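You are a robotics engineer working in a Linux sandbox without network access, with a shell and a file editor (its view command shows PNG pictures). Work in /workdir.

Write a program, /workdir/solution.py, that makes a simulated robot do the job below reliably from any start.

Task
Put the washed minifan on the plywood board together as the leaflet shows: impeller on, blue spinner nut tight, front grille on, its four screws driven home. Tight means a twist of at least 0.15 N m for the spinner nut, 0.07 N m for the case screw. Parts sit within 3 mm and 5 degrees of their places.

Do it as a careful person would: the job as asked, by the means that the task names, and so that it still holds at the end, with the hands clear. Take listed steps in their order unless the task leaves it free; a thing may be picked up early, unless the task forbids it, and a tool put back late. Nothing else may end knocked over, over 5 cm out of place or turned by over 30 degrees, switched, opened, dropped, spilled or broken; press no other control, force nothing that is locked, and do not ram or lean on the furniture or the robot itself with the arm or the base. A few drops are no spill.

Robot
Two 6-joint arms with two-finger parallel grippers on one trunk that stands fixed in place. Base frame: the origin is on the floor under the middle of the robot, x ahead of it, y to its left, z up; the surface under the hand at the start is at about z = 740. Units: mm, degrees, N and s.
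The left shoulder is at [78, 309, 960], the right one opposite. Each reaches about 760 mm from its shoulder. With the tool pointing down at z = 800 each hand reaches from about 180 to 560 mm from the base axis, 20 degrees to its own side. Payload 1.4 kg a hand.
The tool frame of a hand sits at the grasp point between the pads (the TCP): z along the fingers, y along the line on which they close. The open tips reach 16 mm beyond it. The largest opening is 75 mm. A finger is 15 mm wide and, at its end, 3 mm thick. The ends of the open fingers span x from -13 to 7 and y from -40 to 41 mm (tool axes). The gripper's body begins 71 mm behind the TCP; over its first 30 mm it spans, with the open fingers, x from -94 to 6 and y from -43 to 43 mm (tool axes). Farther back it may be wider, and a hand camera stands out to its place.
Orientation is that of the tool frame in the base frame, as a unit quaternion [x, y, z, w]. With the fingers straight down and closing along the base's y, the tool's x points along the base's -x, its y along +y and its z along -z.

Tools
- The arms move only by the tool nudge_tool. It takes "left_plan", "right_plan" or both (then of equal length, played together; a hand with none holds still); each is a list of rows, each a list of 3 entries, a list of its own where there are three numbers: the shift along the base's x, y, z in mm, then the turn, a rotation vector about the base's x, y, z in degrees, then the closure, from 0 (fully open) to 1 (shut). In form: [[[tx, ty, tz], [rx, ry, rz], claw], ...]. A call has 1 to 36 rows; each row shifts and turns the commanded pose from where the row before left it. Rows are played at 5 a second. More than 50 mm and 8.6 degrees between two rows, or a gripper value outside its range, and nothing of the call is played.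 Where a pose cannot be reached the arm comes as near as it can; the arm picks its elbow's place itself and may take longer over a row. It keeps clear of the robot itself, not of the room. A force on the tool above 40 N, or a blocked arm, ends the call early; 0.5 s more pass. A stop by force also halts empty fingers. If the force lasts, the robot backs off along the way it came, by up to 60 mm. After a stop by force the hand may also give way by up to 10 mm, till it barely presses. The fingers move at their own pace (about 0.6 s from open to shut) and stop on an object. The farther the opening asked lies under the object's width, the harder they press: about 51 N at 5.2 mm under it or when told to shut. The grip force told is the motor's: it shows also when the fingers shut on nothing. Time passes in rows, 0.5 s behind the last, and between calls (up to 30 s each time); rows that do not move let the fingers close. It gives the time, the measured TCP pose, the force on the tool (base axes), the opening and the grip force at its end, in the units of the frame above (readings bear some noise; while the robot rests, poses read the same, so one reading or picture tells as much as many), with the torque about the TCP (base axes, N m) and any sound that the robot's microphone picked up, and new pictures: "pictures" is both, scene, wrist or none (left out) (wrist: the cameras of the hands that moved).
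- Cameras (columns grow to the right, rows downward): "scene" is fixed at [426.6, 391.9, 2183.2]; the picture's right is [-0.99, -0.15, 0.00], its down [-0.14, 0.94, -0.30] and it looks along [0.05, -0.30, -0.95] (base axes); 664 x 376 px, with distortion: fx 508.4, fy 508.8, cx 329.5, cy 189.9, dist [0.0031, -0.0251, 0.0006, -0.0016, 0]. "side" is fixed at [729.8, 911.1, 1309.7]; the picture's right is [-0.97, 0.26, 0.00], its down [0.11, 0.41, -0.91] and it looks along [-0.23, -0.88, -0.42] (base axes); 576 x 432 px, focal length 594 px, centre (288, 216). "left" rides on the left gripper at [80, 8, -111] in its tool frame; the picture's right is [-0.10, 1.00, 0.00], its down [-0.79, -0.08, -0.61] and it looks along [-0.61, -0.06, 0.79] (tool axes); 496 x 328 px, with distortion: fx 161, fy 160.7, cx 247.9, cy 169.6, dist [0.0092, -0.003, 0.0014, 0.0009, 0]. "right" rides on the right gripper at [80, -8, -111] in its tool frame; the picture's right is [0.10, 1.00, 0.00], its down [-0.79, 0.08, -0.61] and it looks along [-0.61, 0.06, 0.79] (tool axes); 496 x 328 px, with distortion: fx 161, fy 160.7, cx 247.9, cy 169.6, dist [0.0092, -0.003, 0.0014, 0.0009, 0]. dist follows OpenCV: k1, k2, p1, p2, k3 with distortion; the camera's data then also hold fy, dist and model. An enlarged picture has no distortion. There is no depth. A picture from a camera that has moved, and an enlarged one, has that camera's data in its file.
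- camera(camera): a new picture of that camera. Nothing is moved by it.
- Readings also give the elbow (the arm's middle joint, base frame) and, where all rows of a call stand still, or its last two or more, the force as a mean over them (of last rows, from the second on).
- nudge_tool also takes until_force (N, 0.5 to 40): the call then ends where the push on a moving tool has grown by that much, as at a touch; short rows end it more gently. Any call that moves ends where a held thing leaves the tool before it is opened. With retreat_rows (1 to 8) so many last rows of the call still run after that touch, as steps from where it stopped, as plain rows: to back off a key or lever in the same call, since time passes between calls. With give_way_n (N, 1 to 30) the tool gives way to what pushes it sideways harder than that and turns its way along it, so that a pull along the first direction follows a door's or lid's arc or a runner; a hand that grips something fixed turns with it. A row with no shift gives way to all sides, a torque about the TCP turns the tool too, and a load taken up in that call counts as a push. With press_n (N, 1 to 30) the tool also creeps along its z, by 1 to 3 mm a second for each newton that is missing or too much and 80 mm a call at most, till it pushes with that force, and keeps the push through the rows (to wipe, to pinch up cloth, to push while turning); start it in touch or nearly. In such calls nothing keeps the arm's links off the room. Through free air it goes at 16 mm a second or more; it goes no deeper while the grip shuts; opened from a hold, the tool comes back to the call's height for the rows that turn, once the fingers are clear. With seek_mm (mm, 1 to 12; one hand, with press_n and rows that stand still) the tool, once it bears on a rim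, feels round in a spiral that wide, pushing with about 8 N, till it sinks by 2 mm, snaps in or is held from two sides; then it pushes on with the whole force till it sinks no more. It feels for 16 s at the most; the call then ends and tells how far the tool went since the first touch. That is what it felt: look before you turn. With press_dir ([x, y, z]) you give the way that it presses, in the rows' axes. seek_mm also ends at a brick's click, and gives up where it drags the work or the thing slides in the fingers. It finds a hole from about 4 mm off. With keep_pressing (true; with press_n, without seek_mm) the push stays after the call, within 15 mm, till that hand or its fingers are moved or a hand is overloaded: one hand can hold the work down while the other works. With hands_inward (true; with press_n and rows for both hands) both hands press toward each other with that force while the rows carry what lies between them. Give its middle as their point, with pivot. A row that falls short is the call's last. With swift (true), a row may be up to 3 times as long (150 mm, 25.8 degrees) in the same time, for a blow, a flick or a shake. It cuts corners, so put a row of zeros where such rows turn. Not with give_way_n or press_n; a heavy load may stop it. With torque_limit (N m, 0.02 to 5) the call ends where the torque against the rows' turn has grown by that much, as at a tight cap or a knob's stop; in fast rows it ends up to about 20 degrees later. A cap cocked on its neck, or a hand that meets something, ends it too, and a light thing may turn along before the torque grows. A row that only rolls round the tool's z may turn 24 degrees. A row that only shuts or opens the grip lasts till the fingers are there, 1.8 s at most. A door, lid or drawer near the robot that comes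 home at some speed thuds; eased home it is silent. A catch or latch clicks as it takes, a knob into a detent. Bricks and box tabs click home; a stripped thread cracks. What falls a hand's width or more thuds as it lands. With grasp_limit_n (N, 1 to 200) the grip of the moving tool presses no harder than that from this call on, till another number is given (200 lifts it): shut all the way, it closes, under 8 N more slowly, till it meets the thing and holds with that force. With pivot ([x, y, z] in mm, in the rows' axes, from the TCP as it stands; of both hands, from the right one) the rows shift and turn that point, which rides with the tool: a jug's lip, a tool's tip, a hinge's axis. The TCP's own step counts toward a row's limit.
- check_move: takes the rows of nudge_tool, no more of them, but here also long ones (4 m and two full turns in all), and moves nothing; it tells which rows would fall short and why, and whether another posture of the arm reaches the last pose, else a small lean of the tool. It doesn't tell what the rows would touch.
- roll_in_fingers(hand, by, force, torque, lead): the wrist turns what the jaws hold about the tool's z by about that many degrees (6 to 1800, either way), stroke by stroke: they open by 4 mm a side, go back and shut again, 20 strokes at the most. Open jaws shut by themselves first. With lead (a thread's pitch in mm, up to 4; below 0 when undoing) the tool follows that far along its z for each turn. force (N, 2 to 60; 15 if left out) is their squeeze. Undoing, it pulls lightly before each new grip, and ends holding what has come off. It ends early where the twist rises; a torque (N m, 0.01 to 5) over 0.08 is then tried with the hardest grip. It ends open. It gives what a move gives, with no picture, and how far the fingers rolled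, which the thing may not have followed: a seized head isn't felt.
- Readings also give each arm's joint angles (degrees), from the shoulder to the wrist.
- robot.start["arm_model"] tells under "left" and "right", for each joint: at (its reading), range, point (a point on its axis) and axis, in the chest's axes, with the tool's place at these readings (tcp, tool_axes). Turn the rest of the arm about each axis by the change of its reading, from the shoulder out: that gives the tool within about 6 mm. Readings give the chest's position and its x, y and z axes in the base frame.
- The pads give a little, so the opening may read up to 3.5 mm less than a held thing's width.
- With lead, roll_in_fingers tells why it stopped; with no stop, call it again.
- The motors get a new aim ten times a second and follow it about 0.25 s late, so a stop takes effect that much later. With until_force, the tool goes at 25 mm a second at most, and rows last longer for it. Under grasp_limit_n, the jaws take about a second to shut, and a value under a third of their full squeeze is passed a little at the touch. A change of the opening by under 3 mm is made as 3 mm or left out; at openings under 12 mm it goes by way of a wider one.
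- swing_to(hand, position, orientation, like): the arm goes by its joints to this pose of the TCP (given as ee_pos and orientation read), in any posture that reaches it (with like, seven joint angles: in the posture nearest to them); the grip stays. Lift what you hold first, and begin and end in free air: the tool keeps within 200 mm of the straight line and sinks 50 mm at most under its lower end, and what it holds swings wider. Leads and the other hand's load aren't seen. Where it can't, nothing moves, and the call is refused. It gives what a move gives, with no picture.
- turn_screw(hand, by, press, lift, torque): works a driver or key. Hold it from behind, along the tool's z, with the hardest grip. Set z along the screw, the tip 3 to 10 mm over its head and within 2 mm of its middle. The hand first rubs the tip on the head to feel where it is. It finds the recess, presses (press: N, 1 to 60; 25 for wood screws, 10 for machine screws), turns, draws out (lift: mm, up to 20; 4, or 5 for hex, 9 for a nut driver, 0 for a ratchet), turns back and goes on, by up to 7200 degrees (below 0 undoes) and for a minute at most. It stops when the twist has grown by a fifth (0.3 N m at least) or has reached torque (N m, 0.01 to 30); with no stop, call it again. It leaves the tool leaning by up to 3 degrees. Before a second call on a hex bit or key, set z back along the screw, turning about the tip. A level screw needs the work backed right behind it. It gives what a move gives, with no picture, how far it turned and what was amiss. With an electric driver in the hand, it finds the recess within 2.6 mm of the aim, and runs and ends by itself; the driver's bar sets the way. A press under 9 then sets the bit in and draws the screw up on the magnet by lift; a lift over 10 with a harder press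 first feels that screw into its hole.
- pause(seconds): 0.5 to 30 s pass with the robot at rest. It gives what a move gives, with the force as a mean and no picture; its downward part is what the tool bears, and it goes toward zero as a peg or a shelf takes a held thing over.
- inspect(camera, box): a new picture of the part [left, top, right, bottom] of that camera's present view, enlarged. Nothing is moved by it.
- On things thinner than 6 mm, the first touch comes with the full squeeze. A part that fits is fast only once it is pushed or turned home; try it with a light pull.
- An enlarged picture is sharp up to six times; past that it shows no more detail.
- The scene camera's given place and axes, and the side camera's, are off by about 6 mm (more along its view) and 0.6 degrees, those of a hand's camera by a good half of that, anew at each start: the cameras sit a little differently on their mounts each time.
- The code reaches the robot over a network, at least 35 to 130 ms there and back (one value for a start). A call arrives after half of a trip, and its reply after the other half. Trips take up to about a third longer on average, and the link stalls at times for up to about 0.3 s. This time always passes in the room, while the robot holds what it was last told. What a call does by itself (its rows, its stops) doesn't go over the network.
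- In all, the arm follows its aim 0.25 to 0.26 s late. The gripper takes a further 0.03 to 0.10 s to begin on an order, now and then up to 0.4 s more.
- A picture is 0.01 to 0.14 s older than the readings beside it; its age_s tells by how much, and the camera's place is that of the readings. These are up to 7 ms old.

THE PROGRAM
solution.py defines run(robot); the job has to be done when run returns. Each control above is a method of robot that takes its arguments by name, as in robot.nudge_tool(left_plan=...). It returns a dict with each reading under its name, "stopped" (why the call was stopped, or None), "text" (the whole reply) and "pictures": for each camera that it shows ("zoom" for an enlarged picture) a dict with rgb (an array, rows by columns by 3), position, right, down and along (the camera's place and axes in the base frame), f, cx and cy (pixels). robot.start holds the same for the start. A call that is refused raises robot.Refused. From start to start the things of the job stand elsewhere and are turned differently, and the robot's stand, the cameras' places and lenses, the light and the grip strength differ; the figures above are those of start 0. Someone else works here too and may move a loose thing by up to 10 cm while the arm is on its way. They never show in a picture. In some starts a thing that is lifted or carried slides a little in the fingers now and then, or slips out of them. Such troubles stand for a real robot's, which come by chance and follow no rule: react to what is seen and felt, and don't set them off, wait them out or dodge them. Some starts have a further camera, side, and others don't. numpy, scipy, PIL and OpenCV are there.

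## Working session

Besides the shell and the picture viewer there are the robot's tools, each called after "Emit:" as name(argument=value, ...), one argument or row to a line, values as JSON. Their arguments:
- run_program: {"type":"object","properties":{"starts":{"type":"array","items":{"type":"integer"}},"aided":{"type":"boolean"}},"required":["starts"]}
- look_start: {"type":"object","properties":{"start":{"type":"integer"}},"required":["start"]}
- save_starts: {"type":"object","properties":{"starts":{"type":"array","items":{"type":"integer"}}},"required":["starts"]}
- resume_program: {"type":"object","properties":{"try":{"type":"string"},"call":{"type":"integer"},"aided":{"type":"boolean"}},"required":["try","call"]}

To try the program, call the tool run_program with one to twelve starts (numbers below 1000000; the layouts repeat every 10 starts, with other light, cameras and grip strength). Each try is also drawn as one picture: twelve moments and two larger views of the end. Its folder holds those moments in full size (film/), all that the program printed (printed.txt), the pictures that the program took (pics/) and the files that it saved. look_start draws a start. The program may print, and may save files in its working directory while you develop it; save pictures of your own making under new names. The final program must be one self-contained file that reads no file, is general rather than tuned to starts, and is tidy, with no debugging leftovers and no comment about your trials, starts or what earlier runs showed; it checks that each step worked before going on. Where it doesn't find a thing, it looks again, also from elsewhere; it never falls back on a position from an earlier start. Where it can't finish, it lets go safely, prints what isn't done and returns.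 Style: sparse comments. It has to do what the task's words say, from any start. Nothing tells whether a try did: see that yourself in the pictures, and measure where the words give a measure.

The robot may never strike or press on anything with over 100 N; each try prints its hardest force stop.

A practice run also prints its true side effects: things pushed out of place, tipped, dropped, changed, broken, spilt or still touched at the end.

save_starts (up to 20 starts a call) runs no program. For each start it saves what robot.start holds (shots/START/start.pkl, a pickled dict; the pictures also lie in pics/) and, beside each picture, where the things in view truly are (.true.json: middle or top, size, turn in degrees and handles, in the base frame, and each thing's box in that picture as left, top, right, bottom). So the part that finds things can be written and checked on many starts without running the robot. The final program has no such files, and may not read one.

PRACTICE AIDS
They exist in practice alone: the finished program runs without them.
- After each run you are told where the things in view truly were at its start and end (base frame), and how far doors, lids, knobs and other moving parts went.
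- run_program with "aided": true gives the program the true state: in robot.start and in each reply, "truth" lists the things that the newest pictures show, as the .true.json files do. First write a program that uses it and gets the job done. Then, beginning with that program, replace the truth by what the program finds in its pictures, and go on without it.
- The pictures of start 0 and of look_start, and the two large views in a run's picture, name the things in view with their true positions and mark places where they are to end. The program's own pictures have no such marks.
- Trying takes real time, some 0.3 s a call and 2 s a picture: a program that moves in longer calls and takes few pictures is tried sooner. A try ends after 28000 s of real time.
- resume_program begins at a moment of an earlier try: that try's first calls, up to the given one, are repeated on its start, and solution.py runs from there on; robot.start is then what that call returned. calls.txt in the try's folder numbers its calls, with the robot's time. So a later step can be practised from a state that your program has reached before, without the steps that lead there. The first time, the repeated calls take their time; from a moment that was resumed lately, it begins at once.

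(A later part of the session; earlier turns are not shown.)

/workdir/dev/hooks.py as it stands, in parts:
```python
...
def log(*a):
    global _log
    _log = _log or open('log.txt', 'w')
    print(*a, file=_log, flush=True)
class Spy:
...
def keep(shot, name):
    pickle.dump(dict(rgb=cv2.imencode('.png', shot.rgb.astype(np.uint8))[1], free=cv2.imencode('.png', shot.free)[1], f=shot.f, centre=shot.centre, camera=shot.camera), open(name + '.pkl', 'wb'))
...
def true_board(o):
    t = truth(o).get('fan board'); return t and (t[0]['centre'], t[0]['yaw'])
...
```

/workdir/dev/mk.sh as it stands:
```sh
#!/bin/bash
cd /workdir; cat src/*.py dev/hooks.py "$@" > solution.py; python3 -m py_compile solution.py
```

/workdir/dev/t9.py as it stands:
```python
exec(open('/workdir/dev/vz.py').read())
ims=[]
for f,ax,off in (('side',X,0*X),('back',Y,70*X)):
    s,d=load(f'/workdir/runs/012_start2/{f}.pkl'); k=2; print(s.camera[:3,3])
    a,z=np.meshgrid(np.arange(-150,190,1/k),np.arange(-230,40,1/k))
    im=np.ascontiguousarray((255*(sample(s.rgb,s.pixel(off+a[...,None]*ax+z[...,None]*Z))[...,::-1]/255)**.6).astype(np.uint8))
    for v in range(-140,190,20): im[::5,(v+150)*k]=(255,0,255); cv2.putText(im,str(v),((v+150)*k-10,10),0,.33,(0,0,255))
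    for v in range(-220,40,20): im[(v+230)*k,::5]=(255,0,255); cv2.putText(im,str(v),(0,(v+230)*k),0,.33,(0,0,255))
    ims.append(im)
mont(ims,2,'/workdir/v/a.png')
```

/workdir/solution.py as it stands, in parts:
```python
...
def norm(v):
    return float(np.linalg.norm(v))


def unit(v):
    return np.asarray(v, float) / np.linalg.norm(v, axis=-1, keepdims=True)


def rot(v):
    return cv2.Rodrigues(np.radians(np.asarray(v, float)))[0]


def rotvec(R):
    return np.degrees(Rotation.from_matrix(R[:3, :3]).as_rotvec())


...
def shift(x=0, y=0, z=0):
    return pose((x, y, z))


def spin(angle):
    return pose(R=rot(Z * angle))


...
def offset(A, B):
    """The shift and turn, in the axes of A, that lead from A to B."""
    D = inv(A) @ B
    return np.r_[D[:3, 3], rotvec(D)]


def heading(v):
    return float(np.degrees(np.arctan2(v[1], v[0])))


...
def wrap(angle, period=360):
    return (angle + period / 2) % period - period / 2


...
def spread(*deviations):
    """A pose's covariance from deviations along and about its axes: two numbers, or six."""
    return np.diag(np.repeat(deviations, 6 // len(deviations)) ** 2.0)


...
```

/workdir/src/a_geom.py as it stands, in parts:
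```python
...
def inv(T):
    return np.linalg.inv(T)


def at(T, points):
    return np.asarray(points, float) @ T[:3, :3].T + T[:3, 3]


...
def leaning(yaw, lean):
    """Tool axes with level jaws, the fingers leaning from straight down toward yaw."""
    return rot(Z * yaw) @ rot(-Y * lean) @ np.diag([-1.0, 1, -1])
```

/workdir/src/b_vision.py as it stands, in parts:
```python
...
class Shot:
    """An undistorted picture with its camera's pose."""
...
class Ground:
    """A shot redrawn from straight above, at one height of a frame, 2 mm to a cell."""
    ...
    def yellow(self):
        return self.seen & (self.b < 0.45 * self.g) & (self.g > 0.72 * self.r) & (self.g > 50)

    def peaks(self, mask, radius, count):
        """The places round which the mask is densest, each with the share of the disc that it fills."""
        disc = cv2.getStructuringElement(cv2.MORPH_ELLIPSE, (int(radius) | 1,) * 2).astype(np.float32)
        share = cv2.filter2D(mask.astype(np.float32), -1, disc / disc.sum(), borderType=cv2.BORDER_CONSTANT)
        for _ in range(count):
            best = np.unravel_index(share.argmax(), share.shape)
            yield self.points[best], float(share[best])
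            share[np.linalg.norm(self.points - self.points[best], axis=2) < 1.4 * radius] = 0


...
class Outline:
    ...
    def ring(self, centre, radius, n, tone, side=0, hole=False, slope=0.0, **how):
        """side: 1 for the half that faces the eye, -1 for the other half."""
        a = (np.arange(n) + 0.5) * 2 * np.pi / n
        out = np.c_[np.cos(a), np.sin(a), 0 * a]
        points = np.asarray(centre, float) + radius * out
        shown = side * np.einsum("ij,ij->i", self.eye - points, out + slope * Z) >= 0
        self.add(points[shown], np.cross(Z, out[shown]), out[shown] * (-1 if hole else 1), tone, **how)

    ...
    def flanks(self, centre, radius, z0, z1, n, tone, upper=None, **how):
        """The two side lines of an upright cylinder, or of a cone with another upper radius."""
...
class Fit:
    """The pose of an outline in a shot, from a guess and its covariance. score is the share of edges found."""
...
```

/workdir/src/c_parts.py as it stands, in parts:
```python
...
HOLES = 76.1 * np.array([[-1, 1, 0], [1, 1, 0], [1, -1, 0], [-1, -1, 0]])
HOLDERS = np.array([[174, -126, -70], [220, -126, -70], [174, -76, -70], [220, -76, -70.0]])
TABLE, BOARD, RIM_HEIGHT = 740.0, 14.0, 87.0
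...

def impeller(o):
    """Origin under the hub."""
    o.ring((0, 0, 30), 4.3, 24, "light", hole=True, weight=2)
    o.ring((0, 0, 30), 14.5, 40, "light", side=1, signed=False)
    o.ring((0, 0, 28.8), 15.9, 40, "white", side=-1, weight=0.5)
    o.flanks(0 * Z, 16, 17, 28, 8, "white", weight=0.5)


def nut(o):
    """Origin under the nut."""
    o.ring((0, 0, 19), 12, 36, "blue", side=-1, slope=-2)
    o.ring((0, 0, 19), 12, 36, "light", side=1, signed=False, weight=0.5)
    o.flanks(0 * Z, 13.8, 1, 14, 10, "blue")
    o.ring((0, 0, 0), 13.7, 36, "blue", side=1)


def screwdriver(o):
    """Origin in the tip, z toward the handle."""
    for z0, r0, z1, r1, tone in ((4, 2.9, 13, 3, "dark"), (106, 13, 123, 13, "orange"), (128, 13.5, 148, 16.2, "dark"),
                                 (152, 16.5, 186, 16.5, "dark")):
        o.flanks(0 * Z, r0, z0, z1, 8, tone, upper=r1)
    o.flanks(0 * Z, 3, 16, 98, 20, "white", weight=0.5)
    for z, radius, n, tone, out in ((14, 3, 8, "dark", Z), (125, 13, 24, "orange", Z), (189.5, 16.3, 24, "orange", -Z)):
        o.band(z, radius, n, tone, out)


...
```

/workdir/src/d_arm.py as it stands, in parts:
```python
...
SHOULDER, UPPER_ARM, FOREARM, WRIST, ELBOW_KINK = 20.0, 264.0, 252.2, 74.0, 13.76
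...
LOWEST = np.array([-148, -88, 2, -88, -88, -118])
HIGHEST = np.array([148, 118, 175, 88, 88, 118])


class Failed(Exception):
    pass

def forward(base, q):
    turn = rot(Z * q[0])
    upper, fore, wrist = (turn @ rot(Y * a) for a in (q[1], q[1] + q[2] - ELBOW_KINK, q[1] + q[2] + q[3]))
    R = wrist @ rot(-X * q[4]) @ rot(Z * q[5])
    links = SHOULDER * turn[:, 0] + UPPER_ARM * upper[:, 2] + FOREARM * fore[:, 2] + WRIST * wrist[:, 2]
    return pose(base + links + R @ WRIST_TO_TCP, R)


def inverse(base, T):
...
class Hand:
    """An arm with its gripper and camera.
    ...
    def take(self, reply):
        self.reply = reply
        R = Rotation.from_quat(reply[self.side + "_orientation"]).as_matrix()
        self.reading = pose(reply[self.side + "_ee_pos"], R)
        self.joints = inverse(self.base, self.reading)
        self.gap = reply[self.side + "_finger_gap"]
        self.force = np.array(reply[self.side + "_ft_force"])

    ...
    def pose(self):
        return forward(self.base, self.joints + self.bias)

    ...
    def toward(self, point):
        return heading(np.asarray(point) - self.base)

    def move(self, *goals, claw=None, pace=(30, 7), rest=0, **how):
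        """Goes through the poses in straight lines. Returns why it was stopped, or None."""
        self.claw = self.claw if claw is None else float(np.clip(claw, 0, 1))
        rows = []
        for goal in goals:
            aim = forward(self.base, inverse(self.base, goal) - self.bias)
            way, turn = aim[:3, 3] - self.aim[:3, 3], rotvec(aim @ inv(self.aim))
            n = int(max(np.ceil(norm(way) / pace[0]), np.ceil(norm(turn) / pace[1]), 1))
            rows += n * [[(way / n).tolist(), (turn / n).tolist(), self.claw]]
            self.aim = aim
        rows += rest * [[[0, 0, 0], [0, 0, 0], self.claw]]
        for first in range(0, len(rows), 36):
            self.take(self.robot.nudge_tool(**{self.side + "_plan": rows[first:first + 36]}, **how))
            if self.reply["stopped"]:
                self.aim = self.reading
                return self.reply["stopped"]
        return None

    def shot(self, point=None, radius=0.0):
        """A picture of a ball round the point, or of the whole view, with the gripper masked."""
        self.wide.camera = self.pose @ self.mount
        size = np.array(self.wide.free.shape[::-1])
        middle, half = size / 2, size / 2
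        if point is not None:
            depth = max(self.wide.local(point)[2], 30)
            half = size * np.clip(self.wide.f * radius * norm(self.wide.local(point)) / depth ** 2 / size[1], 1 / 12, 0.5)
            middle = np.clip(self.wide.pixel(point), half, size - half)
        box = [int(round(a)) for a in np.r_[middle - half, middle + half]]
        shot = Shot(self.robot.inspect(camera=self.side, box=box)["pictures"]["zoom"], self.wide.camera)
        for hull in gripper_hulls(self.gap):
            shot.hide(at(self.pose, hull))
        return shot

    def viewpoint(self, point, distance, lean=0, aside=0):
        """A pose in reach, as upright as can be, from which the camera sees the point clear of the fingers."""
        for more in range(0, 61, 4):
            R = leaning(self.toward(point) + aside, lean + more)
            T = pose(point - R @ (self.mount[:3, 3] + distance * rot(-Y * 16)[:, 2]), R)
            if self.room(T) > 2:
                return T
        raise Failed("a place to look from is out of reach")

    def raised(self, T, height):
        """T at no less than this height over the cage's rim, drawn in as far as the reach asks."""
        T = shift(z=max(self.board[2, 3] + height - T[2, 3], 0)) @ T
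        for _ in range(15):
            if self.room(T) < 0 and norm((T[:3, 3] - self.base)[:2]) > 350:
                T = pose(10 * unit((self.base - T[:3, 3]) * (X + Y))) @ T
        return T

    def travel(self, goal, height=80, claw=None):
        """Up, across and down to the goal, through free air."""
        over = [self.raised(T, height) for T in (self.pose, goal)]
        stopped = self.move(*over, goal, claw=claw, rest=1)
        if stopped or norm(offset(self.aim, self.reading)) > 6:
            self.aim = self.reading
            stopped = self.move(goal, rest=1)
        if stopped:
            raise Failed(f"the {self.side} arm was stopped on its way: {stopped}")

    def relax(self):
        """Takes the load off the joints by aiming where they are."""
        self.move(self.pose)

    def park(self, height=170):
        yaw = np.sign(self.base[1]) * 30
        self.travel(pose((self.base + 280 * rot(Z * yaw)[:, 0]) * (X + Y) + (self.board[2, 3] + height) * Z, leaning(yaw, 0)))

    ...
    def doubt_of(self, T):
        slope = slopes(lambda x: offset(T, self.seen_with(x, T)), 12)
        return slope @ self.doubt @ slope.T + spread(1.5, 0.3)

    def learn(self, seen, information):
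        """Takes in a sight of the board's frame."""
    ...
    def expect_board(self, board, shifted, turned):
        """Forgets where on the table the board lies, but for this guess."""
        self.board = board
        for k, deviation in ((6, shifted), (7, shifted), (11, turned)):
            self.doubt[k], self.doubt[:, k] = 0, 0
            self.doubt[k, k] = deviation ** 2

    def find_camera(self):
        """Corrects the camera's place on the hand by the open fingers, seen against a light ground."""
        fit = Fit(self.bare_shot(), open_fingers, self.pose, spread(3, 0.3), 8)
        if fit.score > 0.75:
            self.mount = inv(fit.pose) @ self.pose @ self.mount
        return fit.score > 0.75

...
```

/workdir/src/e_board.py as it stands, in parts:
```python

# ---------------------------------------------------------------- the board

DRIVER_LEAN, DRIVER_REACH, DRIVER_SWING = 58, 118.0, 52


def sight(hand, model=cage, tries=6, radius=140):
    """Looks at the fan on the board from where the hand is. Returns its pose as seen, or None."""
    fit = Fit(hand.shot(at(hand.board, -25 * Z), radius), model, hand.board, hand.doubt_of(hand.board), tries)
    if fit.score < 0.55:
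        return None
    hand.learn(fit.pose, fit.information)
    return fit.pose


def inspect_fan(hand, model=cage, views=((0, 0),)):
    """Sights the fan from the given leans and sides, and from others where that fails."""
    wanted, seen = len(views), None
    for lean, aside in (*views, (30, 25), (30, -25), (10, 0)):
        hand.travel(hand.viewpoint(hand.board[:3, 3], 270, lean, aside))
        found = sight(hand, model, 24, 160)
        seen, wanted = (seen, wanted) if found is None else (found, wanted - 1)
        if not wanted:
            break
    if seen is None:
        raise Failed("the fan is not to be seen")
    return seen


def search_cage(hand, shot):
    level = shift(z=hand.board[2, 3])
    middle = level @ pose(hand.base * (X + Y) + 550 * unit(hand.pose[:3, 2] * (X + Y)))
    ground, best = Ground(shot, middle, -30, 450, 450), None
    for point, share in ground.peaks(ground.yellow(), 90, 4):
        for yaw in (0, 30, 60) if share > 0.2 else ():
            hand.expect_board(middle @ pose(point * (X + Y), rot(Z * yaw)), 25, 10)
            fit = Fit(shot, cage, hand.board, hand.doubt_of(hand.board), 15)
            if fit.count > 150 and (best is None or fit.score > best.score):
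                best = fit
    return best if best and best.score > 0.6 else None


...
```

View /workdir/v/a.png

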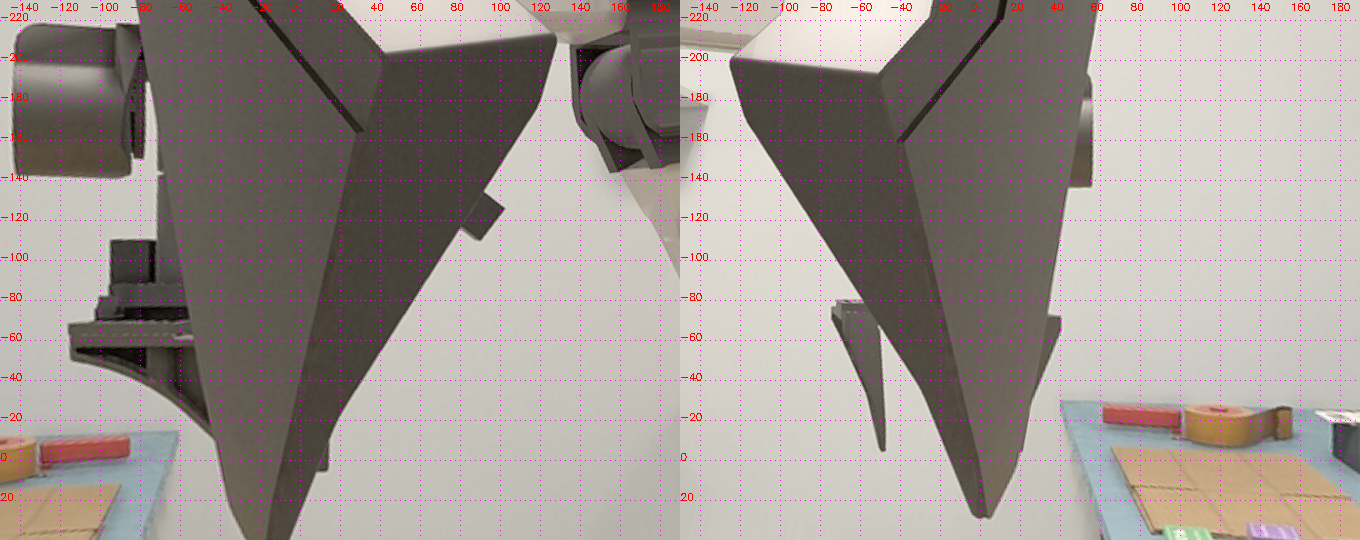

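```bash
cd /workdir && cat > dev/e9.py <<'E'
def run(robot):
    robot=Spy(robot); R,L=Hand(robot,'right'),Hand(robot,'left')
    R.move(pose((380,-150,1000),leaning(0,0)),claw=0)
    L.move(pose((380,130,1130),leaning(-90,88)),claw=0)
    s=L.shot(at(R.pose,(0,0,-90)),150); s.camera=inv(R.pose)@s.camera; keep(s,'side')
    R.move(pose((380,-150,1000),leaning(-90,0)))
    s=L.shot(at(R.pose,(0,0,-90)),150); s.camera=inv(R.pose)@s.camera; keep(s,'back')
E
dev/mk.sh dev/e9.py; sed -i 's/012_start2/013_start2/; s/k=2;/k=1.6;/; s/(v+150)\*k/int((v+150)*k)/g; s/(v+230)\*k/int((v+230)*k)/g' dev/t9.py
```

```text
(no output)
```

Emit:
run_program(
  starts=[2],
  aided=true,
)

```text
start 2: the program ran to its end; ended at 9 s after 5 calls; force stops 0; side effects: none; picture: runs/013_start2/film.png
truly, at the start (base frame, mm): fan impeller middle [661.0, -109.0, 769.0], turned -76.0 degrees; front grille middle [480.0, 321.0, 773.0], turned -76.0 degrees; spinner nut middle [377.0, 149.0, 763.0], turned -9.0 degrees; case screw middle [458.0, -122.0, 773.0], turned -76.0 degrees; case screw middle [517.0, -154.0, 773.0], turned -76.0 degrees; case screw middle [469.0, -166.0, 773.0], turned -76.0 degrees; cross screwdriver middle [615.0, -238.0, 769.0], turned 14.0 degrees; motor cage middle [547.0, 80.0, 797.0], turned -76.0 degrees; fan board middle [539.0, 78.0, 780.0], turned -76.0 degrees
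truly, at the end (base frame, mm): fan impeller middle [661.0, -109.0, 769.0], turned -76.0 degrees; front grille middle [480.0, 321.0, 773.0], turned -76.0 degrees; spinner nut middle [377.0, 149.0, 763.0], turned -9.0 degrees; case screw middle [507.0, -110.0, 773.0], turned -76.0 degrees; case screw middle [458.0, -122.0, 773.0], turned -76.0 degrees; case screw middle [517.0, -154.0, 773.0], turned -76.0 degrees; case screw middle [469.0, -166.0, 773.0], turned -76.0 degrees; cross screwdriver middle [615.0, -238.0, 769.0], turned 14.0 degrees; motor cage middle [547.0, 80.0, 797.0], turned -76.0 degrees; fan board middle [539.0, 78.0, 780.0], turned -76.0 degrees
```

```bash
cd /workdir && python3 dev/t9.py
```

```text
[-10.73 394.86 -52.68]
[394.39   9.97 -57.33]
```

View /workdir/v/a.png

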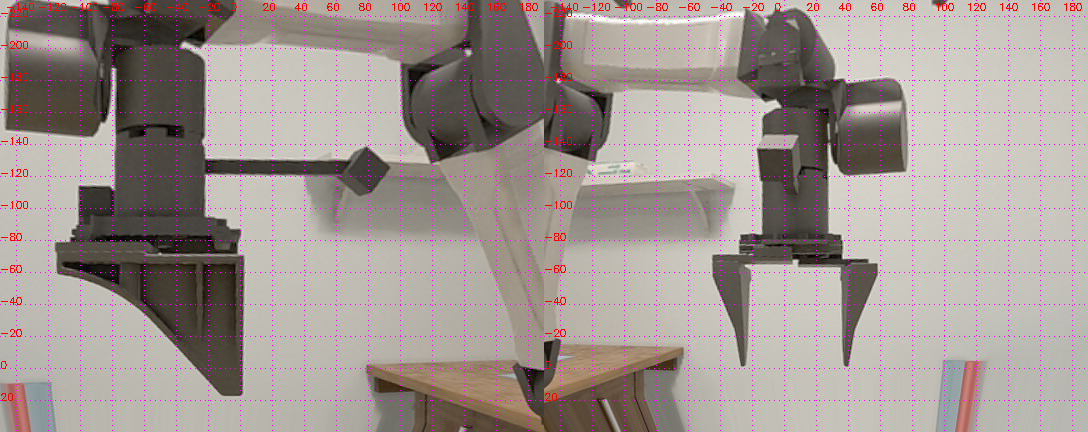

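```bash
cd /workdir && python3 - <<'E'
p='src/d_arm.py'; s=open(p).read()
a=s.index('    def move(self'); b=s.index('    def shot(self')
s=s[:a]+'''    def rows(self, goals, pace):
        rows, last = [], self.aim
        for goal in goals:
            aim = forward(self.base, inverse(self.base, goal) - self.bias)
            way, turn = aim[:3, 3] - last[:3, 3], rotvec(aim @ inv(last))
            n = int(max(np.ceil(norm(way) / pace[0]), np.ceil(norm(turn) / pace[1]), 1))
            rows, last = rows + n * [[(way / n).tolist(), (turn / n).tolist(), self.claw]], aim
        return rows, last

    def move(self, *goals, gap=None, pace=(30, 8), rest=0, **how):
        """Goes through the poses in straight lines. Returns why it was stopped, or None."""
        self.claw = self.claw if gap is None else 1 - gap / OPEN
        rows, self.aim = self.rows(goals, pace)
        rows += rest * [[[0, 0, 0], [0, 0, 0], self.claw]]
        for first in range(0, len(rows), 36):
            self.take(self.robot.nudge_tool(**{self.side + "_plan": rows[first:first + 36]}, **how))
            stopped = self.reply["stopped"] or ("out of reach" if "out of reach" in self.reply["text"] else None)
            if stopped:
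                self.aim = self.reading
                return stopped
        return None

    def settle(self, goal, point=0 * Z, within=0.4):
        """Brings a point of the hand to its place in free air, although the joints lag."""
        for _ in range(7):
            if norm(at(self.pose, point) - at(goal, point)) < within and norm(offset(self.pose, goal)[3:]) < 0.5:
                break
            self.aim = self.reading
            self.move(goal, pace=(10, 4))

    def can(self, *goals):
        """Whether the arm can go through the poses without meeting its limits or the trunk."""
        if min(map(self.room, goals)) < 2:
            return False
        rows, _ = self.rows(self.route(goals[0], 80)[:-1] + list(goals), (500, 120))
        return "fall short" not in self.robot.check_move(**{self.side + "_plan": rows[:36]})["text"]

    def clear(self, T):
        """Whether the gripper's body and the camera stay off the board and the fan at this pose."""
        p = at(inv(self.board) @ T, HAND_HULL)
        return (p[:, 2] > np.where(np.hypot(p[:, 0], p[:, 1]) < 135, 24, 10 - RIM_HEIGHT)).all()

'''+s[b:]
a=s.index('    def viewpoint('); b=s.index('    def relax(')
s=s[:a]+'''    def viewpoint(self, point, distance, lean=0, aside=0):
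        """A pose in reach, near this lean, from which the camera sees the point clear of the fingers."""
        for more in sorted(range(-40, 61, 5), key=abs):
            R = leaning(self.toward(point) + aside, lean + more)
            T = pose(point - R @ (self.mount[:3, 3] + distance * rot(-Y * 16)[:, 2]), R)
            if self.clear(T) and self.can(T):
                return T
        return None

    def raised(self, T, height):
        """T at no less than this height over the cage's rim, drawn in and leant as far as the reach asks."""
        T = shift(z=max(self.board[2, 3] + height - T[2, 3], 0)) @ T
        for _ in range(15):
            if inverse(self.base, T)[2] < ELBOW_KINK + 15:
                T = pose(10 * unit((self.base - T[:3, 3]) * (X + Y))) @ T
        return forward(self.base, np.clip(inverse(self.base, T) - self.bias, LOWEST + 2, HIGHEST - 2) + self.bias)

    def route(self, goal, height):
        a, b = (inverse(self.base, self.raised(T, height)) for T in (self.pose, goal))
        steps = np.linspace(a, b, int(abs(b - a).max() / 15) + 2)
        return [self.raised(forward(self.base, q), height) for q in steps] + [goal]

    def travel(self, goal, height=80, gap=None):
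        """Up, across and down to the goal, through free air."""
        for more in (0, 60, 120):
            self.aim = self.reading
            stopped = self.move(*self.route(goal, height + more), gap=gap, rest=1)
            if not stopped:
                return self.settle(goal, within=5)
            self.move(shift(40, 0, 20) @ self.pose)
        raise Failed(f"the {self.side} arm was stopped on its way: {stopped}")

'''+s[b:]
s=s.replace('''HIGHEST = np.array([148, 118, 175, 88, 88, 118])
''','''HIGHEST = np.array([148, 118, 175, 88, 88, 118])
OPEN, FINGER_CORNER = 75.0, np.array([6, 0, 15.5])
HAND_HULL = np.array([[x, y, z] for x, z, half in ((101, -119, 22), (88, -105, 22), (40, -120, 12), (6, -70, 50), (-105, -58, 50))
                      for y in (-half, 0, half)])
''')
s=s.replace('''    def find_camera(self):''','''    def find_camera(self):''')
open(p,'w').write(s)

p='src/c_parts.py'; s=open(p).read()
a=s.index('def impeller(o)'); b=s.index('def nut(o)')
s=s[:a]+'''def impeller(o):
    """Origin under the hub."""
    o.ring((0, 0, 30), 4.3, 24, "light", hole=True, weight=2)
    o.ring((0, 0, 28.5), 16, 40, "light", side=1, signed=False)
    o.ring((0, 0, 28.5), 16, 40, "light", side=-1, signed=False, weight=0.5)
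    o.flanks(0 * Z, 16, 17, 27, 8, "light", signed=False, weight=0.5)


'''+s[b:]
s=s.replace('o.flanks(0 * Z, 3, 16, 98, 20, "white", weight=0.5)','o.flanks(0 * Z, 3, 16, 98, 20, "light", signed=False, weight=0.5)')
open(p,'w').write(s)

p='src/b_vision.py'; s=open(p).read()
s=s.replace('''    def peaks(self''','''    def pale(self):
        """Less coloured than the wood round it."""
        return self.seen & (self.b / self.r > 1.22 * np.percentile((self.b / self.r)[self.seen], 45))

    def white(self):
        return self.pale() & (self.b < 1.25 * self.r) & (self.b > 0.8 * np.median(self.b[self.seen]))

    def black(self):
        return self.pale() & (self.r < 0.6 * np.median(self.r[self.seen]))

    def blue(self):
        return self.seen & (self.b > 1.6 * self.r) & (self.b > 1.1 * self.g)

    def blobs(self, mask, area, bridge):
        """The middle and the heading of each patch of about this area, the likeliest first."""
        mask = cv2.morphologyEx(mask.astype(np.uint8), cv2.MORPH_OPEN, np.ones((2, 2), np.uint8))
        mask = cv2.morphologyEx(mask, cv2.MORPH_CLOSE, np.ones((bridge // 2 | 1,) * 2, np.uint8))
        _, labels, stats, _ = cv2.connectedComponentsWithStats(mask)
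        misfit = abs(np.log(4 * stats[:, 4] / area))
        for k in (k for k in np.argsort(misfit) if k and misfit[k] < 0.9):
            points = self.points[labels == k]
            yield points.mean(0), heading(np.linalg.eigh(np.cov(points[:, :2].T))[1][:, 1])

    def peaks(self''')
open(p,'w').write(s)

open('src/e_board.py','w').write('''

# ---------------------------------------------------------------- the board

DRIVER_LEAN, DRIVER_REACH, DRIVER_SWING = 58, 118.0, 50
PEG = HOLDERS[0]


def look_from(hand, point, distance, lean=0, aside=0, gap=None):
    view = hand.viewpoint(point, distance, lean, aside)
    if view is not None:
        hand.travel(view, gap=gap)
    return view is not None


def sight(hand, model=cage, tries=6, radius=140):
    """Looks at the fan on the board from where the hand is. Returns its pose as seen, or None."""
    fit = Fit(hand.shot(at(hand.board, -25 * Z), radius), model, hand.board, hand.doubt_of(hand.board), tries)
    if fit.score < 0.6:
        return None
    hand.learn(fit.pose, fit.information)
    return fit.pose


def inspect_fan(hand, model=cage, views=((270, 0, 0),)):
    """Sights the fan from the given distances, leans and sides, and from others where that fails."""
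    wanted, seen = len(views), None
    for view in (*views, (270, 30, 25), (270, 30, -25), (300, 10, 0)):
        found = sight(hand, model, 24, 160) if look_from(hand, hand.board[:3, 3], *view) else None
        seen, wanted = (seen, wanted) if found is None else (found, wanted - 1)
        if not wanted:
            break
    if seen is None:
        raise Failed("the fan is not to be seen")
    return seen


def search_cage(hand, shot):
    level = shift(z=hand.board[2, 3])
    middle = level @ pose(hand.base * (X + Y) + 550 * unit(hand.pose[:3, 2] * (X + Y)))
    ground, best = Ground(shot, middle, -30, 450, 450), None
    for point, share in ground.peaks(ground.yellow(), 90, 4):
        for yaw in (0, 30, 60) if share > 0.2 and (best is None or best.score < 0.72) else ():
            hand.expect_board(middle @ pose(point * (X + Y), rot(Z * yaw)), 25, 10)
            fit = Fit(shot, cage, hand.board, hand.doubt_of(hand.board), 15)
            if fit.count > 150 and (best is None or fit.score > best.score):
                best = fit
    return best if best and best.score > 0.6 else None


def find_board(hand):
    """Finds the cage, and by the grille beside it which way the board lies."""
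    ahead = hand.toward((600, 0, 0))
    for aside, out in ((0, 430), (30, 400), (-30, 400), (0, 300), (60, 350)):
        yaw = ahead + aside
        place = (hand.base + out * rot(Z * yaw)[:, 0]) * (X + Y) + (hand.board[2, 3] + 230) * Z
        hand.travel(pose(place, leaning(yaw, 35)), 200, gap=OPEN)
        shot = hand.shot()
        fit = search_cage(hand, shot)
        if fit is None:
            continue
        ground = Ground(shot, fit.pose, -70, 360, 360)
        ways = [a for a in (0, 90, 180, 270) if abs(wrap(heading(fit.pose[:3, 1]) + a)) < 85]
        shares = [ground.yellow()[np.linalg.norm((ground.points - rot(Z * a) @ (-255 * X))[..., :2], axis=2) < 90].mean()
                  for a in ways]
        if max(shares) > 0.25:
            seen = fit.pose @ spin(ways[np.argmax(shares)])
            hand.expect_board(pose(seen[:3, 3] * (X + Y) + hand.board[2, 3] * Z, rot(Z * heading(seen[:3, 0]))), 60, 10)
            hand.learn(seen, np.linalg.inv(spread(3, 1)))
            return
    raise Failed("the board with the cage was not found")


def calibrate(hand):
    for point in ((40, -130, -87), (200, -20, -87), (-150, -100, -87)):
        place = at(hand.board, point)
        R = leaning(hand.toward(place), 15)
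        hand.travel(hand.raised(pose(place - R @ (hand.mount[:3, 3] + 400 * rot(-Y * 32)[:, 2]), R), 120), gap=OPEN)
        if hand.find_camera():
            return inspect_fan(hand, views=((270, 30, -30), (270, 30, 30), (380, 45, 0)))
    raise Failed(f"the {hand.side} camera does not show the fingers clearly")


def gripping(point, yaw, lean, ahead):
    """The pose with the fingers' lowest corners level with the point and this far behind it."""
    R = leaning(yaw, lean)
    return pose(point - ahead * rot(Z * yaw)[:, 0] - R @ FINGER_CORNER, R)


def driving_pose(hand, head, swing):
    return pose(head + DRIVER_REACH * Z, leaning(hand.toward(head) + swing, DRIVER_LEAN))


def drawn(way):
    """How the board moves, in its own axes, when its peg is drawn this way."""
    turn = np.degrees(np.cross(PEG, way)[2] / (235 ** 2 + PEG[:2] @ PEG[:2]))
    return pose(PEG + way) @ spin(turn) @ pose(-PEG)


def working_way(left, right):
    """The least slide of the board that brings the screws into the right arm's reach and the fan into the left's."""
    def room(way):
        heads = at(right.board @ drawn(way), HOLES + 25 * Z)
        poses = [driving_pose(right, head, swing) for head in heads for swing in (-DRIVER_SWING, DRIVER_SWING)]
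        knobs = at(left.board @ drawn(way), [[-250, 0, -20], [0, 0, 60]])
        return min(*map(right.room, poses), *(left.room(pose(p, leaning(left.toward(p), 42))) for p in knobs))

    ways = sorted((np.array([x, -y, 0.0]) for x in range(0, 181, 10) for y in range(0, 101, 10)), key=norm)
    return next((way for way in ways if room(way) > 3), None)


def slide_board(hand, way):
    """Draws the board by one of its pegs. The way is in the board's axes."""
    middle = at(hand.board, HOLDERS.mean(0))
    for aside in (0, 30, -30):
        if look_from(hand, middle, 230, 10, aside, gap=38):
            fit = Fit(hand.shot(middle, 70), holders, hand.board, hand.doubt_of(hand.board), 12)
            if fit.score > 0.6:
                break
    else:
        raise Failed("the board's pegs are not to be seen")
    start, run = at(fit.pose, PEG - 12 * Z), hand.board[:3, :3] @ way * (X + Y)
    for lean in (15, 0, 25, 35, 45, -15):
        grip = gripping(start, hand.toward(start + run / 2), lean, 3)
        if hand.can(shift(z=40) @ grip, grip, pose(run + 15 * unit(run)) @ grip, pose(run + 50 * Z) @ grip):
            break
    else:
        raise Failed("the board cannot be drawn into reach")
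    hand.travel(shift(z=40) @ grip, 0)
    hand.settle(shift(z=40) @ grip, within=1)
    hand.move(grip, pace=(8, 4), rest=1)
    hand.move(gap=0, rest=4, grasp_limit_n=200)
    before = hand.pose
    if 13 < hand.gap < 21 and not hand.move(pose(run) @ before, pace=(6, 3), rest=1):
        hand.move(pose(2 * (before[:3, 3] + run) - hand.pose[:3, 3], grip[:3, :3]), pace=(4, 3), rest=1)
    hand.relax()
    moved = (hand.pose[:3, 3] - before[:3, 3]) @ hand.board[:3, :3] * (X + Y)
    hand.move(gap=38, rest=3)
    hand.move(shift(z=50) @ hand.pose, pace=(12, 4))
    return drawn(moved)
''')

open('src/f_loose.py','w').write('''

# ---------------------------------------------------------------- loose things

class Part:
    """A loose thing, with its outline, its look from above and where the fingers take it."""

    def __init__(self, name, model, patch, side, radius, middle, grip, width, turns=(0,), rest=np.eye(4)):
        self.name, self.model, self.patch, self.side = name, model, patch, side
        self.radius, self.middle, self.grip, self.width = radius, middle, grip, width
        self.turns, self.rest = turns, rest


IMPELLER = Part("impeller", impeller, (Ground.white, 8500, 10), 1, 35, 22, 18, 32)
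NUT = Part("spinner nut", nut, (Ground.blue, 800, 2), -1, 25, 10, 4, 27.5)
GRILLE = Part("grille", grille, (Ground.yellow, 36000, 14), -1, 140, 15, 21, 42, (0, 30, 60), shift(z=4.7))


def look(hand, part, guess, doubt, tries=3):
    """The part's pose as the hand sees it near the guess, or None."""
    radius = part.radius + 2.5 * np.sqrt(doubt[0, 0])
    fit = Fit(hand.shot(at(guess, part.middle * Z), radius), part.model, guess, doubt, tries)
    return fit.pose if fit.score > 0.55 and fit.count > 40 else None


def search(hand, part):
    """Looks over the board for the part, then at it from close by."""
    mask, area, bridge = part.patch
    for x, y in ((200, -20), (100, -130), (280, 60), (0, 100), (-150, -100), (-250, 60)):
        if not look_from(hand, at(hand.board, (part.side * x, y, -RIM_HEIGHT)), 380, 5, gap=OPEN):
            continue
        ground = Ground(hand.shot(), hand.board, part.middle - RIM_HEIGHT, 500, 300)
        ground.seen &= np.linalg.norm(ground.points[..., :2], axis=2) > 125
        for point, _ in list(ground.blobs(mask(ground), area, bridge))[:3]:
            if not look_from(hand, at(hand.board, point), 170 + part.radius, 5):
                continue
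            shot = hand.shot(at(hand.board, point), part.radius + 35)
            guesses = [hand.board @ shift(point[0], point[1], -RIM_HEIGHT) @ spin(a) @ part.rest for a in part.turns]
            doubt = spread(12, 12, 6, 0.6, 0.6, 10 if len(guesses) > 1 else 0.1)
            fit = max((Fit(shot, part.model, guess, doubt, 6) for guess in guesses), key=lambda fit: fit.score)
            if fit.score > 0.55 and fit.count > 40:
                return fit.pose
    raise Failed(f"the {part.name} was not found")


def least_lean(hand, points, swings=(0,)):
    """The most upright lean at which the hand reaches all the points, also when swung round them."""
    reaches = lambda lean: all(hand.room(gripping(p, hand.toward(p) + a, lean, 3)) > 4 for p in points for a in swings)
    return next((lean for lean in range(10, 48, 2) if reaches(lean)), 48)


def approach(hand, point, lean, ahead, yaws):
    """A grip at the point that the arm can take from above."""
    for yaw in yaws:
        grip = gripping(point, yaw, lean, ahead)
        if hand.clear(grip) and hand.can(shift(z=35) @ grip, grip):
            return yaw
    return None


def pick(hand, part, target, swings=(0,)):
    """Takes the part up so that it can be brought upright to the target. Returns its pose in the hand."""
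    for _ in range(4):
        seen = search(hand, part)
        point = at(seen, part.grip * Z)
        lean = least_lean(hand, [point + 35 * Z])
        lean = max(lean, least_lean(hand, [at(target, (part.grip + z) * Z) for z in (0, 45)], swings))
        yaw = approach(hand, point, lean, 3, hand.toward(point) + np.array([0, 15, -15, 30, -30, 45, -45, 60, -60]))
        if yaw is None:
            raise Failed(f"the {part.name} lies out of reach")
        hand.travel(gripping(point + 35 * Z, yaw, lean, 3), gap=min(part.width + 24, OPEN))
        seen = look(hand, part, seen, spread(5, 5, 4, 0.5, 0.5, 1))
        if seen is None:
            continue
        grip = gripping(at(seen, part.grip * Z), yaw, lean, 3)
        hand.move(shift(z=20) @ grip, grip, pace=(7, 4), rest=1)
        hand.settle(grip, within=0.8)
        hand.move(gap=0, rest=5, grasp_limit_n=35)
        held = inv(hand.pose) @ seen
        held[1, 3] = 0
        if abs(hand.gap + 1.5 - part.width) < 3.5 and not hand.move(shift(z=25) @ grip, pace=(5, 4)):
            return held
        hand.move(gap=min(part.width + 24, OPEN), rest=3)
    raise Failed(f"the {part.name} could not be picked up")


def in_hand(hand, part, held):
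    """Looks how the part sits in the fingers. Returns None if it is not there."""
    if abs(hand.gap + 1.5 - part.width) > 3.5:
        return None
    seen = look(hand, part, hand.pose @ held, spread(1.5, 1.5, 1.5, 1, 1, 1))
    return None if seen is None else inv(hand.pose) @ seen


def upright(hand, held, place, yaw):
    """The hand's pose, heading for yaw, that stands the held thing upright with its origin at the place."""
    T = pose(place, hand.board[:3, :3]) @ inv(held)
    return pose(place, rot(Z * (yaw - heading(np.cross(T[:3, 1], Z))))) @ pose(-place) @ T
''')
E
cat >> dev/hooks.py <<'E'
import base64, zlib
def checkpoint(robot, name, hands, **more):
    st = {h.side: {k: v for k, v in h.__dict__.items() if k not in ('robot', 'reply', 'wide', 'claw_')} for h in hands}
    for h in hands: st[h.side]['wide'] = (h.wide.f, h.wide.centre, h.wide.free.shape)
    pickle.dump(dict(call=robot.n, hands=st, more=more), open('ck_%s.pkl' % name, 'wb')); log('CHECKPOINT', name, robot.n)
def restore(robot):
    d = pickle.loads(base64.b64decode(STATE)); hs = []; robot.n = d['call']
    for side in ('left', 'right'):
        h = Hand.__new__(Hand); h.__dict__.update(d['hands'][side]); h.robot = robot; f, c, sh = h.wide
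        h.wide = Shot(dict(rgb=np.zeros(sh + (3,)), f=f, cx=c[0], cy=c[1]), np.eye(4)); h.reply = robot.start; hs.append(h)
    return hs[0], hs[1], d['more']
def tell(robot, *names):
    for t in robot.last.get('truth', []):
        if t['name'] in names: log('      TRUE', t['name'], t['centre'], t['yaw'], t['tilt'], t['foot_top_z'])
def snap(hand, name, point, radius):
    s = hand.shot(point, radius); keep(s, name); return s
E
cat > dev/rs.sh <<'E'
#!/bin/bash
# rs.sh runs/NNN_startK/ck_x.pkl dev/eN.py
cd /workdir; (cat src/*.py dev/hooks.py; python3 -c "
import base64,pickle,sys
b=open('$1','rb').read(); print('STATE =',repr(base64.b64encode(b).decode())); print('call',pickle.loads(b)['call'],file=sys.stderr)"; cat $2) > solution.py; python3 -m py_compile solution.py
E
chmod +x dev/rs.sh
cat > dev/e10.py <<'E'
def prepare(robot):
    R,L=Hand(robot,'right'),Hand(robot,'left')
    L.park(); find_board(R); calibrate(R); log('board',R.board[:3,3],heading(R.board[:3,0]),R.bias,true_board(robot.last))
    L.expect_board(R.board*[[1],[1],[0],[1]]+np.outer([0,0,1,0],[0,0,1,841]),25,4)
    way=working_way(L,R); log('way',way)
    D=slide_board(R,way if way is not None else np.array([180,-100,0.]))
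    R.expect_board(R.board@D,12,4); L.expect_board(L.board@D,25,4); inspect_fan(R); log('again',working_way(L,R),true_board(robot.last))
    R.park(); calibrate(L); log('board',L.board[:3,3],heading(L.board[:3,0]),L.bias); L.park()
    checkpoint(robot,'ready',(L,R))
    return L,R
def run(robot):
    robot=Spy(robot); L,R=prepare(robot); h=R
    held=pick(h,IMPELLER,h.board@shift(z=-41)); log('held',held[:3,3]); tell(robot,'fan impeller')
    held=in_hand(h,IMPELLER,held); log('held',held[:3,3],rotvec(held)); 
    yaw=h.toward(h.board[:3,3])
    h.travel(upright(h,held,at(h.board,25*Z),yaw),90)
    held=in_hand(h,IMPELLER,held); log('held',held[:3,3],rotvec(held))
    seen=sight(h); log('seen',seen is not None)
    seen=h.board if seen is None else seen
    h.settle(upright(h,held,at(seen,4*Z),yaw),held[:3,3]); snap(h,'over',at(seen,0*Z),40)
    checkpoint(robot,'imp_over',(L,R),held=held,seen=seen)
    for z in range(0,-46,-4):
        h.move(upright(h,held,at(seen,z*Z),yaw),pace=(2,2)); p=at(inv(seen)@h.pose,held[:3,3]); log('   z',z,p)
        if p[2]-z>6: break
    snap(h,'down',at(h.pose,0*Z),40)
    h.relax(); h.move(gap=56,rest=3); h.move(shift(z=50)@h.pose,pace=(10,4)); snap(h,'after',at(seen,-10*Z),60); tell(robot,'fan impeller')
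    R.park(); checkpoint(robot,'imp',(L,R))
E
dev/mk.sh dev/e10.py
```

```text
(no output)
```

Emit:
run_program(
  starts=[0,2,4,9],
  aided=true,
)

```text
start 0: the program ran to its end; ended at 126 s after 93 calls; force stops 0; side effects: none; picture: runs/014_start0/film.png
truly, at the start (base frame, mm): fan impeller middle [490.0, -245.0, 769.0], turned -139.0 degrees; front grille middle [790.0, 112.0, 773.0], turned -139.0 degrees; spinner nut middle [606.0, 134.0, 763.0], turned -139.0 degrees; case screw middle [386.0, -70.0, 773.0], turned -139.0 degrees; case screw middle [384.0, -138.0, 773.0], turned -139.0 degrees; case screw middle [352.0, -100.0, 773.0], turned -139.0 degrees; cross screwdriver middle [353.0, -263.0, 769.0], turned -49.0 degrees; motor cage middle [606.0, -58.0, 797.0], turned -139.0 degrees; fan board middle [600.0, -51.0, 780.0], turned -139.0 degrees; perfume box middle [140.0, -479.0, 758.0], turned -142.0 degrees; hair oil box middle [196.0, -543.0, 757.0], turned -137.0 degrees
truly, at the end (base frame, mm): fan impeller middle [498.0, -86.0, 815.0], turned -113.0 degrees; front grille middle [680.0, 87.0, 773.0], turned -136.0 degrees; spinner nut middle [494.0, 99.0, 763.0], turned -136.0 degrees; case screw middle [320.0, -153.0, 773.0], turned -136.0 degrees; case screw middle [286.0, -117.0, 773.0], turned -136.0 degrees; case screw middle [288.0, -185.0, 773.0], turned -136.0 degrees; case screw middle [253.0, -149.0, 773.0], turned -136.0 degrees; cross screwdriver middle [264.0, -312.0, 769.0], turned -46.0 degrees; hair oil box middle [196.0, -543.0, 757.0], turned -137.0 degrees; perfume box middle [140.0, -479.0, 758.0], turned -142.0 degrees; serum box middle [251.0, -608.0, 755.0], turned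 -136.0 degrees; mascara box middle [307.0, -672.0, 751.0], turned -134.0 degrees; night cream box middle [105.0, -621.0, 760.0], turned -132.0 degrees; soap box middle [49.0, -557.0, 754.0], turned -135.0 degrees; powder box middle [160.0, -686.0, 751.0], turned -145.0 degrees; lipstick box middle [215.0, -750.0, 752.0], turned -143.0 degrees

start 2: the program ran to its end; ended at 139 s after 95 calls; force stops 0; side effects: none; picture: runs/014_start2/film.png
truly, at the start (base frame, mm): fan impeller middle [661.0, -109.0, 769.0], turned -76.0 degrees; front grille middle [480.0, 321.0, 773.0], turned -76.0 degrees; spinner nut middle [377.0, 149.0, 763.0], turned -9.0 degrees; case screw middle [458.0, -122.0, 773.0], turned -76.0 degrees; case screw middle [517.0, -154.0, 773.0], turned -76.0 degrees; case screw middle [469.0, -166.0, 773.0], turned -76.0 degrees; cross screwdriver middle [615.0, -238.0, 769.0], turned 14.0 degrees; motor cage middle [547.0, 80.0, 797.0], turned -76.0 degrees; fan board middle [539.0, 78.0, 780.0], turned -76.0 degrees
truly, at the end (base frame, mm): fan impeller middle [476.0, -14.0, 815.0], turned -54.0 degrees; front grille middle [431.0, 233.0, 773.0], turned -79.0 degrees; spinner nut middle [318.0, 66.0, 763.0], turned -12.0 degrees; case screw middle [436.0, -200.0, 773.0], turned -79.0 degrees; case screw middle [387.0, -209.0, 773.0], turned -79.0 degrees; case screw middle [444.0, -244.0, 773.0], turned -79.0 degrees; case screw middle [395.0, -253.0, 773.0], turned -79.0 degrees; cross screwdriver middle [538.0, -333.0, 769.0], turned 11.0 degrees

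start 4: the program crashed; ended at 80 s after 57 calls; force stops 0; side effects: none; picture: runs/014_start4/film.png
truly, at the start (base frame, mm): fan impeller middle [525.0, -180.0, 769.0], turned -135.0 degrees; front grille middle [796.0, 199.0, 773.0], turned -135.0 degrees; spinner nut middle [618.0, 223.0, 763.0], turned -77.0 degrees; case screw middle [443.0, -50.0, 773.0], turned -135.0 degrees; case screw middle [407.0, -14.0, 773.0], turned -135.0 degrees; case screw middle [411.0, -82.0, 773.0], turned -135.0 degrees; case screw middle [376.0, -46.0, 773.0], turned -135.0 degrees; cross screwdriver middle [390.0, -209.0, 769.0], turned -45.0 degrees; perfume box middle [195.0, -441.0, 758.0], turned -138.0 degrees; motor cage middle [626.0, 16.0, 797.0], turned -135.0 degrees; hair oil box middle [255.0, -501.0, 757.0], turned -133.0 degrees
truly, at the end (base frame, mm): fan impeller middle [525.0, -180.0, 769.0], turned -135.0 degrees; front grille middle [796.0, 199.0, 773.0], turned -135.0 degrees; spinner nut middle [618.0, 223.0, 763.0], turned -77.0 degrees; case screw middle [443.0, -50.0, 773.0], turned -135.0 degrees; case screw middle [407.0, -14.0, 773.0], turned -135.0 degrees; case screw middle [411.0, -82.0, 773.0], turned -135.0 degrees; case screw middle [376.0, -46.0, 773.0], turned -135.0 degrees; motor cage middle [625.0, 15.0, 797.0], turned -135.0 degrees; fan board middle [619.0, 21.0, 780.0], turned -135.0 degrees; perfume box middle [195.0, -441.0, 758.0], turned -138.0 degrees; hair oil box middle [255.0, -501.0, 757.0], turned -133.0 degrees; serum box middle [316.0, -561.0, 755.0], turned -132.0 degrees; night cream box middle [171.0, -586.0, 760.0], turned -128.0 degrees; soap box middle [110.0, -526.0, 754.0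], turned -131.0 degrees; mascara box middle [376.0, -620.0, 751.0], turned -130.0 degrees; cross screwdriver middle [390.0, -209.0, 769.0], turned -45.0 degrees
Traceback (most recent call last):
  File "solution.py", line 977, in run
    robot=Spy(robot); L,R=prepare(robot); h=R
                          ~~~~~~~^^^^^^^
  File "solution.py", line 973, in prepare
    R.park(); calibrate(L); log('board',L.board[:3,3],heading(L.board[:3,0]),L.bias); L.park()
              ~~~~~~~~~^^^
  File "solution.py", line 740, in calibrate
    return inspect_fan(hand, views=((270, 30, -30), (270, 30, 30), (380, 45, 0)))
  File "solution.py", line 694, in inspect_fan
    raise Failed("the fan is not to be seen")
<run_path>.Failed: the fan is not to be seen

start 9: the program ran to its end; ended at 131 s after 93 calls; force stops 0; side effects: none; picture: runs/014_start9/film.png
truly, at the start (base frame, mm): fan impeller middle [668.0, -205.0, 769.0], turned -99.0 degrees; front grille middle [664.0, 261.0, 773.0], turned -99.0 degrees; spinner nut middle [510.0, 159.0, 763.0], turned -99.0 degrees; case screw middle [525.0, -147.0, 773.0], turned -99.0 degrees; case screw middle [475.0, -139.0, 773.0], turned -99.0 degrees; case screw middle [518.0, -192.0, 773.0], turned -99.0 degrees; case screw middle [468.0, -184.0, 773.0], turned -99.0 degrees; perfume box middle [554.0, -609.0, 758.0], turned -102.0 degrees; cross screwdriver middle [576.0, -307.0, 769.0], turned -9.0 degrees
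truly, at the end (base frame, mm): fan impeller middle [517.0, -91.0, 815.0], turned -73.0 degrees; front grille middle [556.0, 156.0, 773.0], turned -99.0 degrees; spinner nut middle [401.0, 54.0, 763.0], turned -99.0 degrees; case screw middle [415.0, -253.0, 773.0], turned -99.0 degrees; case screw middle [366.0, -245.0, 773.0], turned -99.0 degrees; case screw middle [408.0, -297.0, 773.0], turned -99.0 degrees; case screw middle [359.0, -289.0, 773.0], turned -99.0 degrees; cross screwdriver middle [466.0, -413.0, 769.0], turned -9.0 degrees; perfume box middle [554.0, -609.0, 758.0], turned -102.0 degrees; soap box middle [535.0, -728.0, 754.0], turned -95.0 degrees
```

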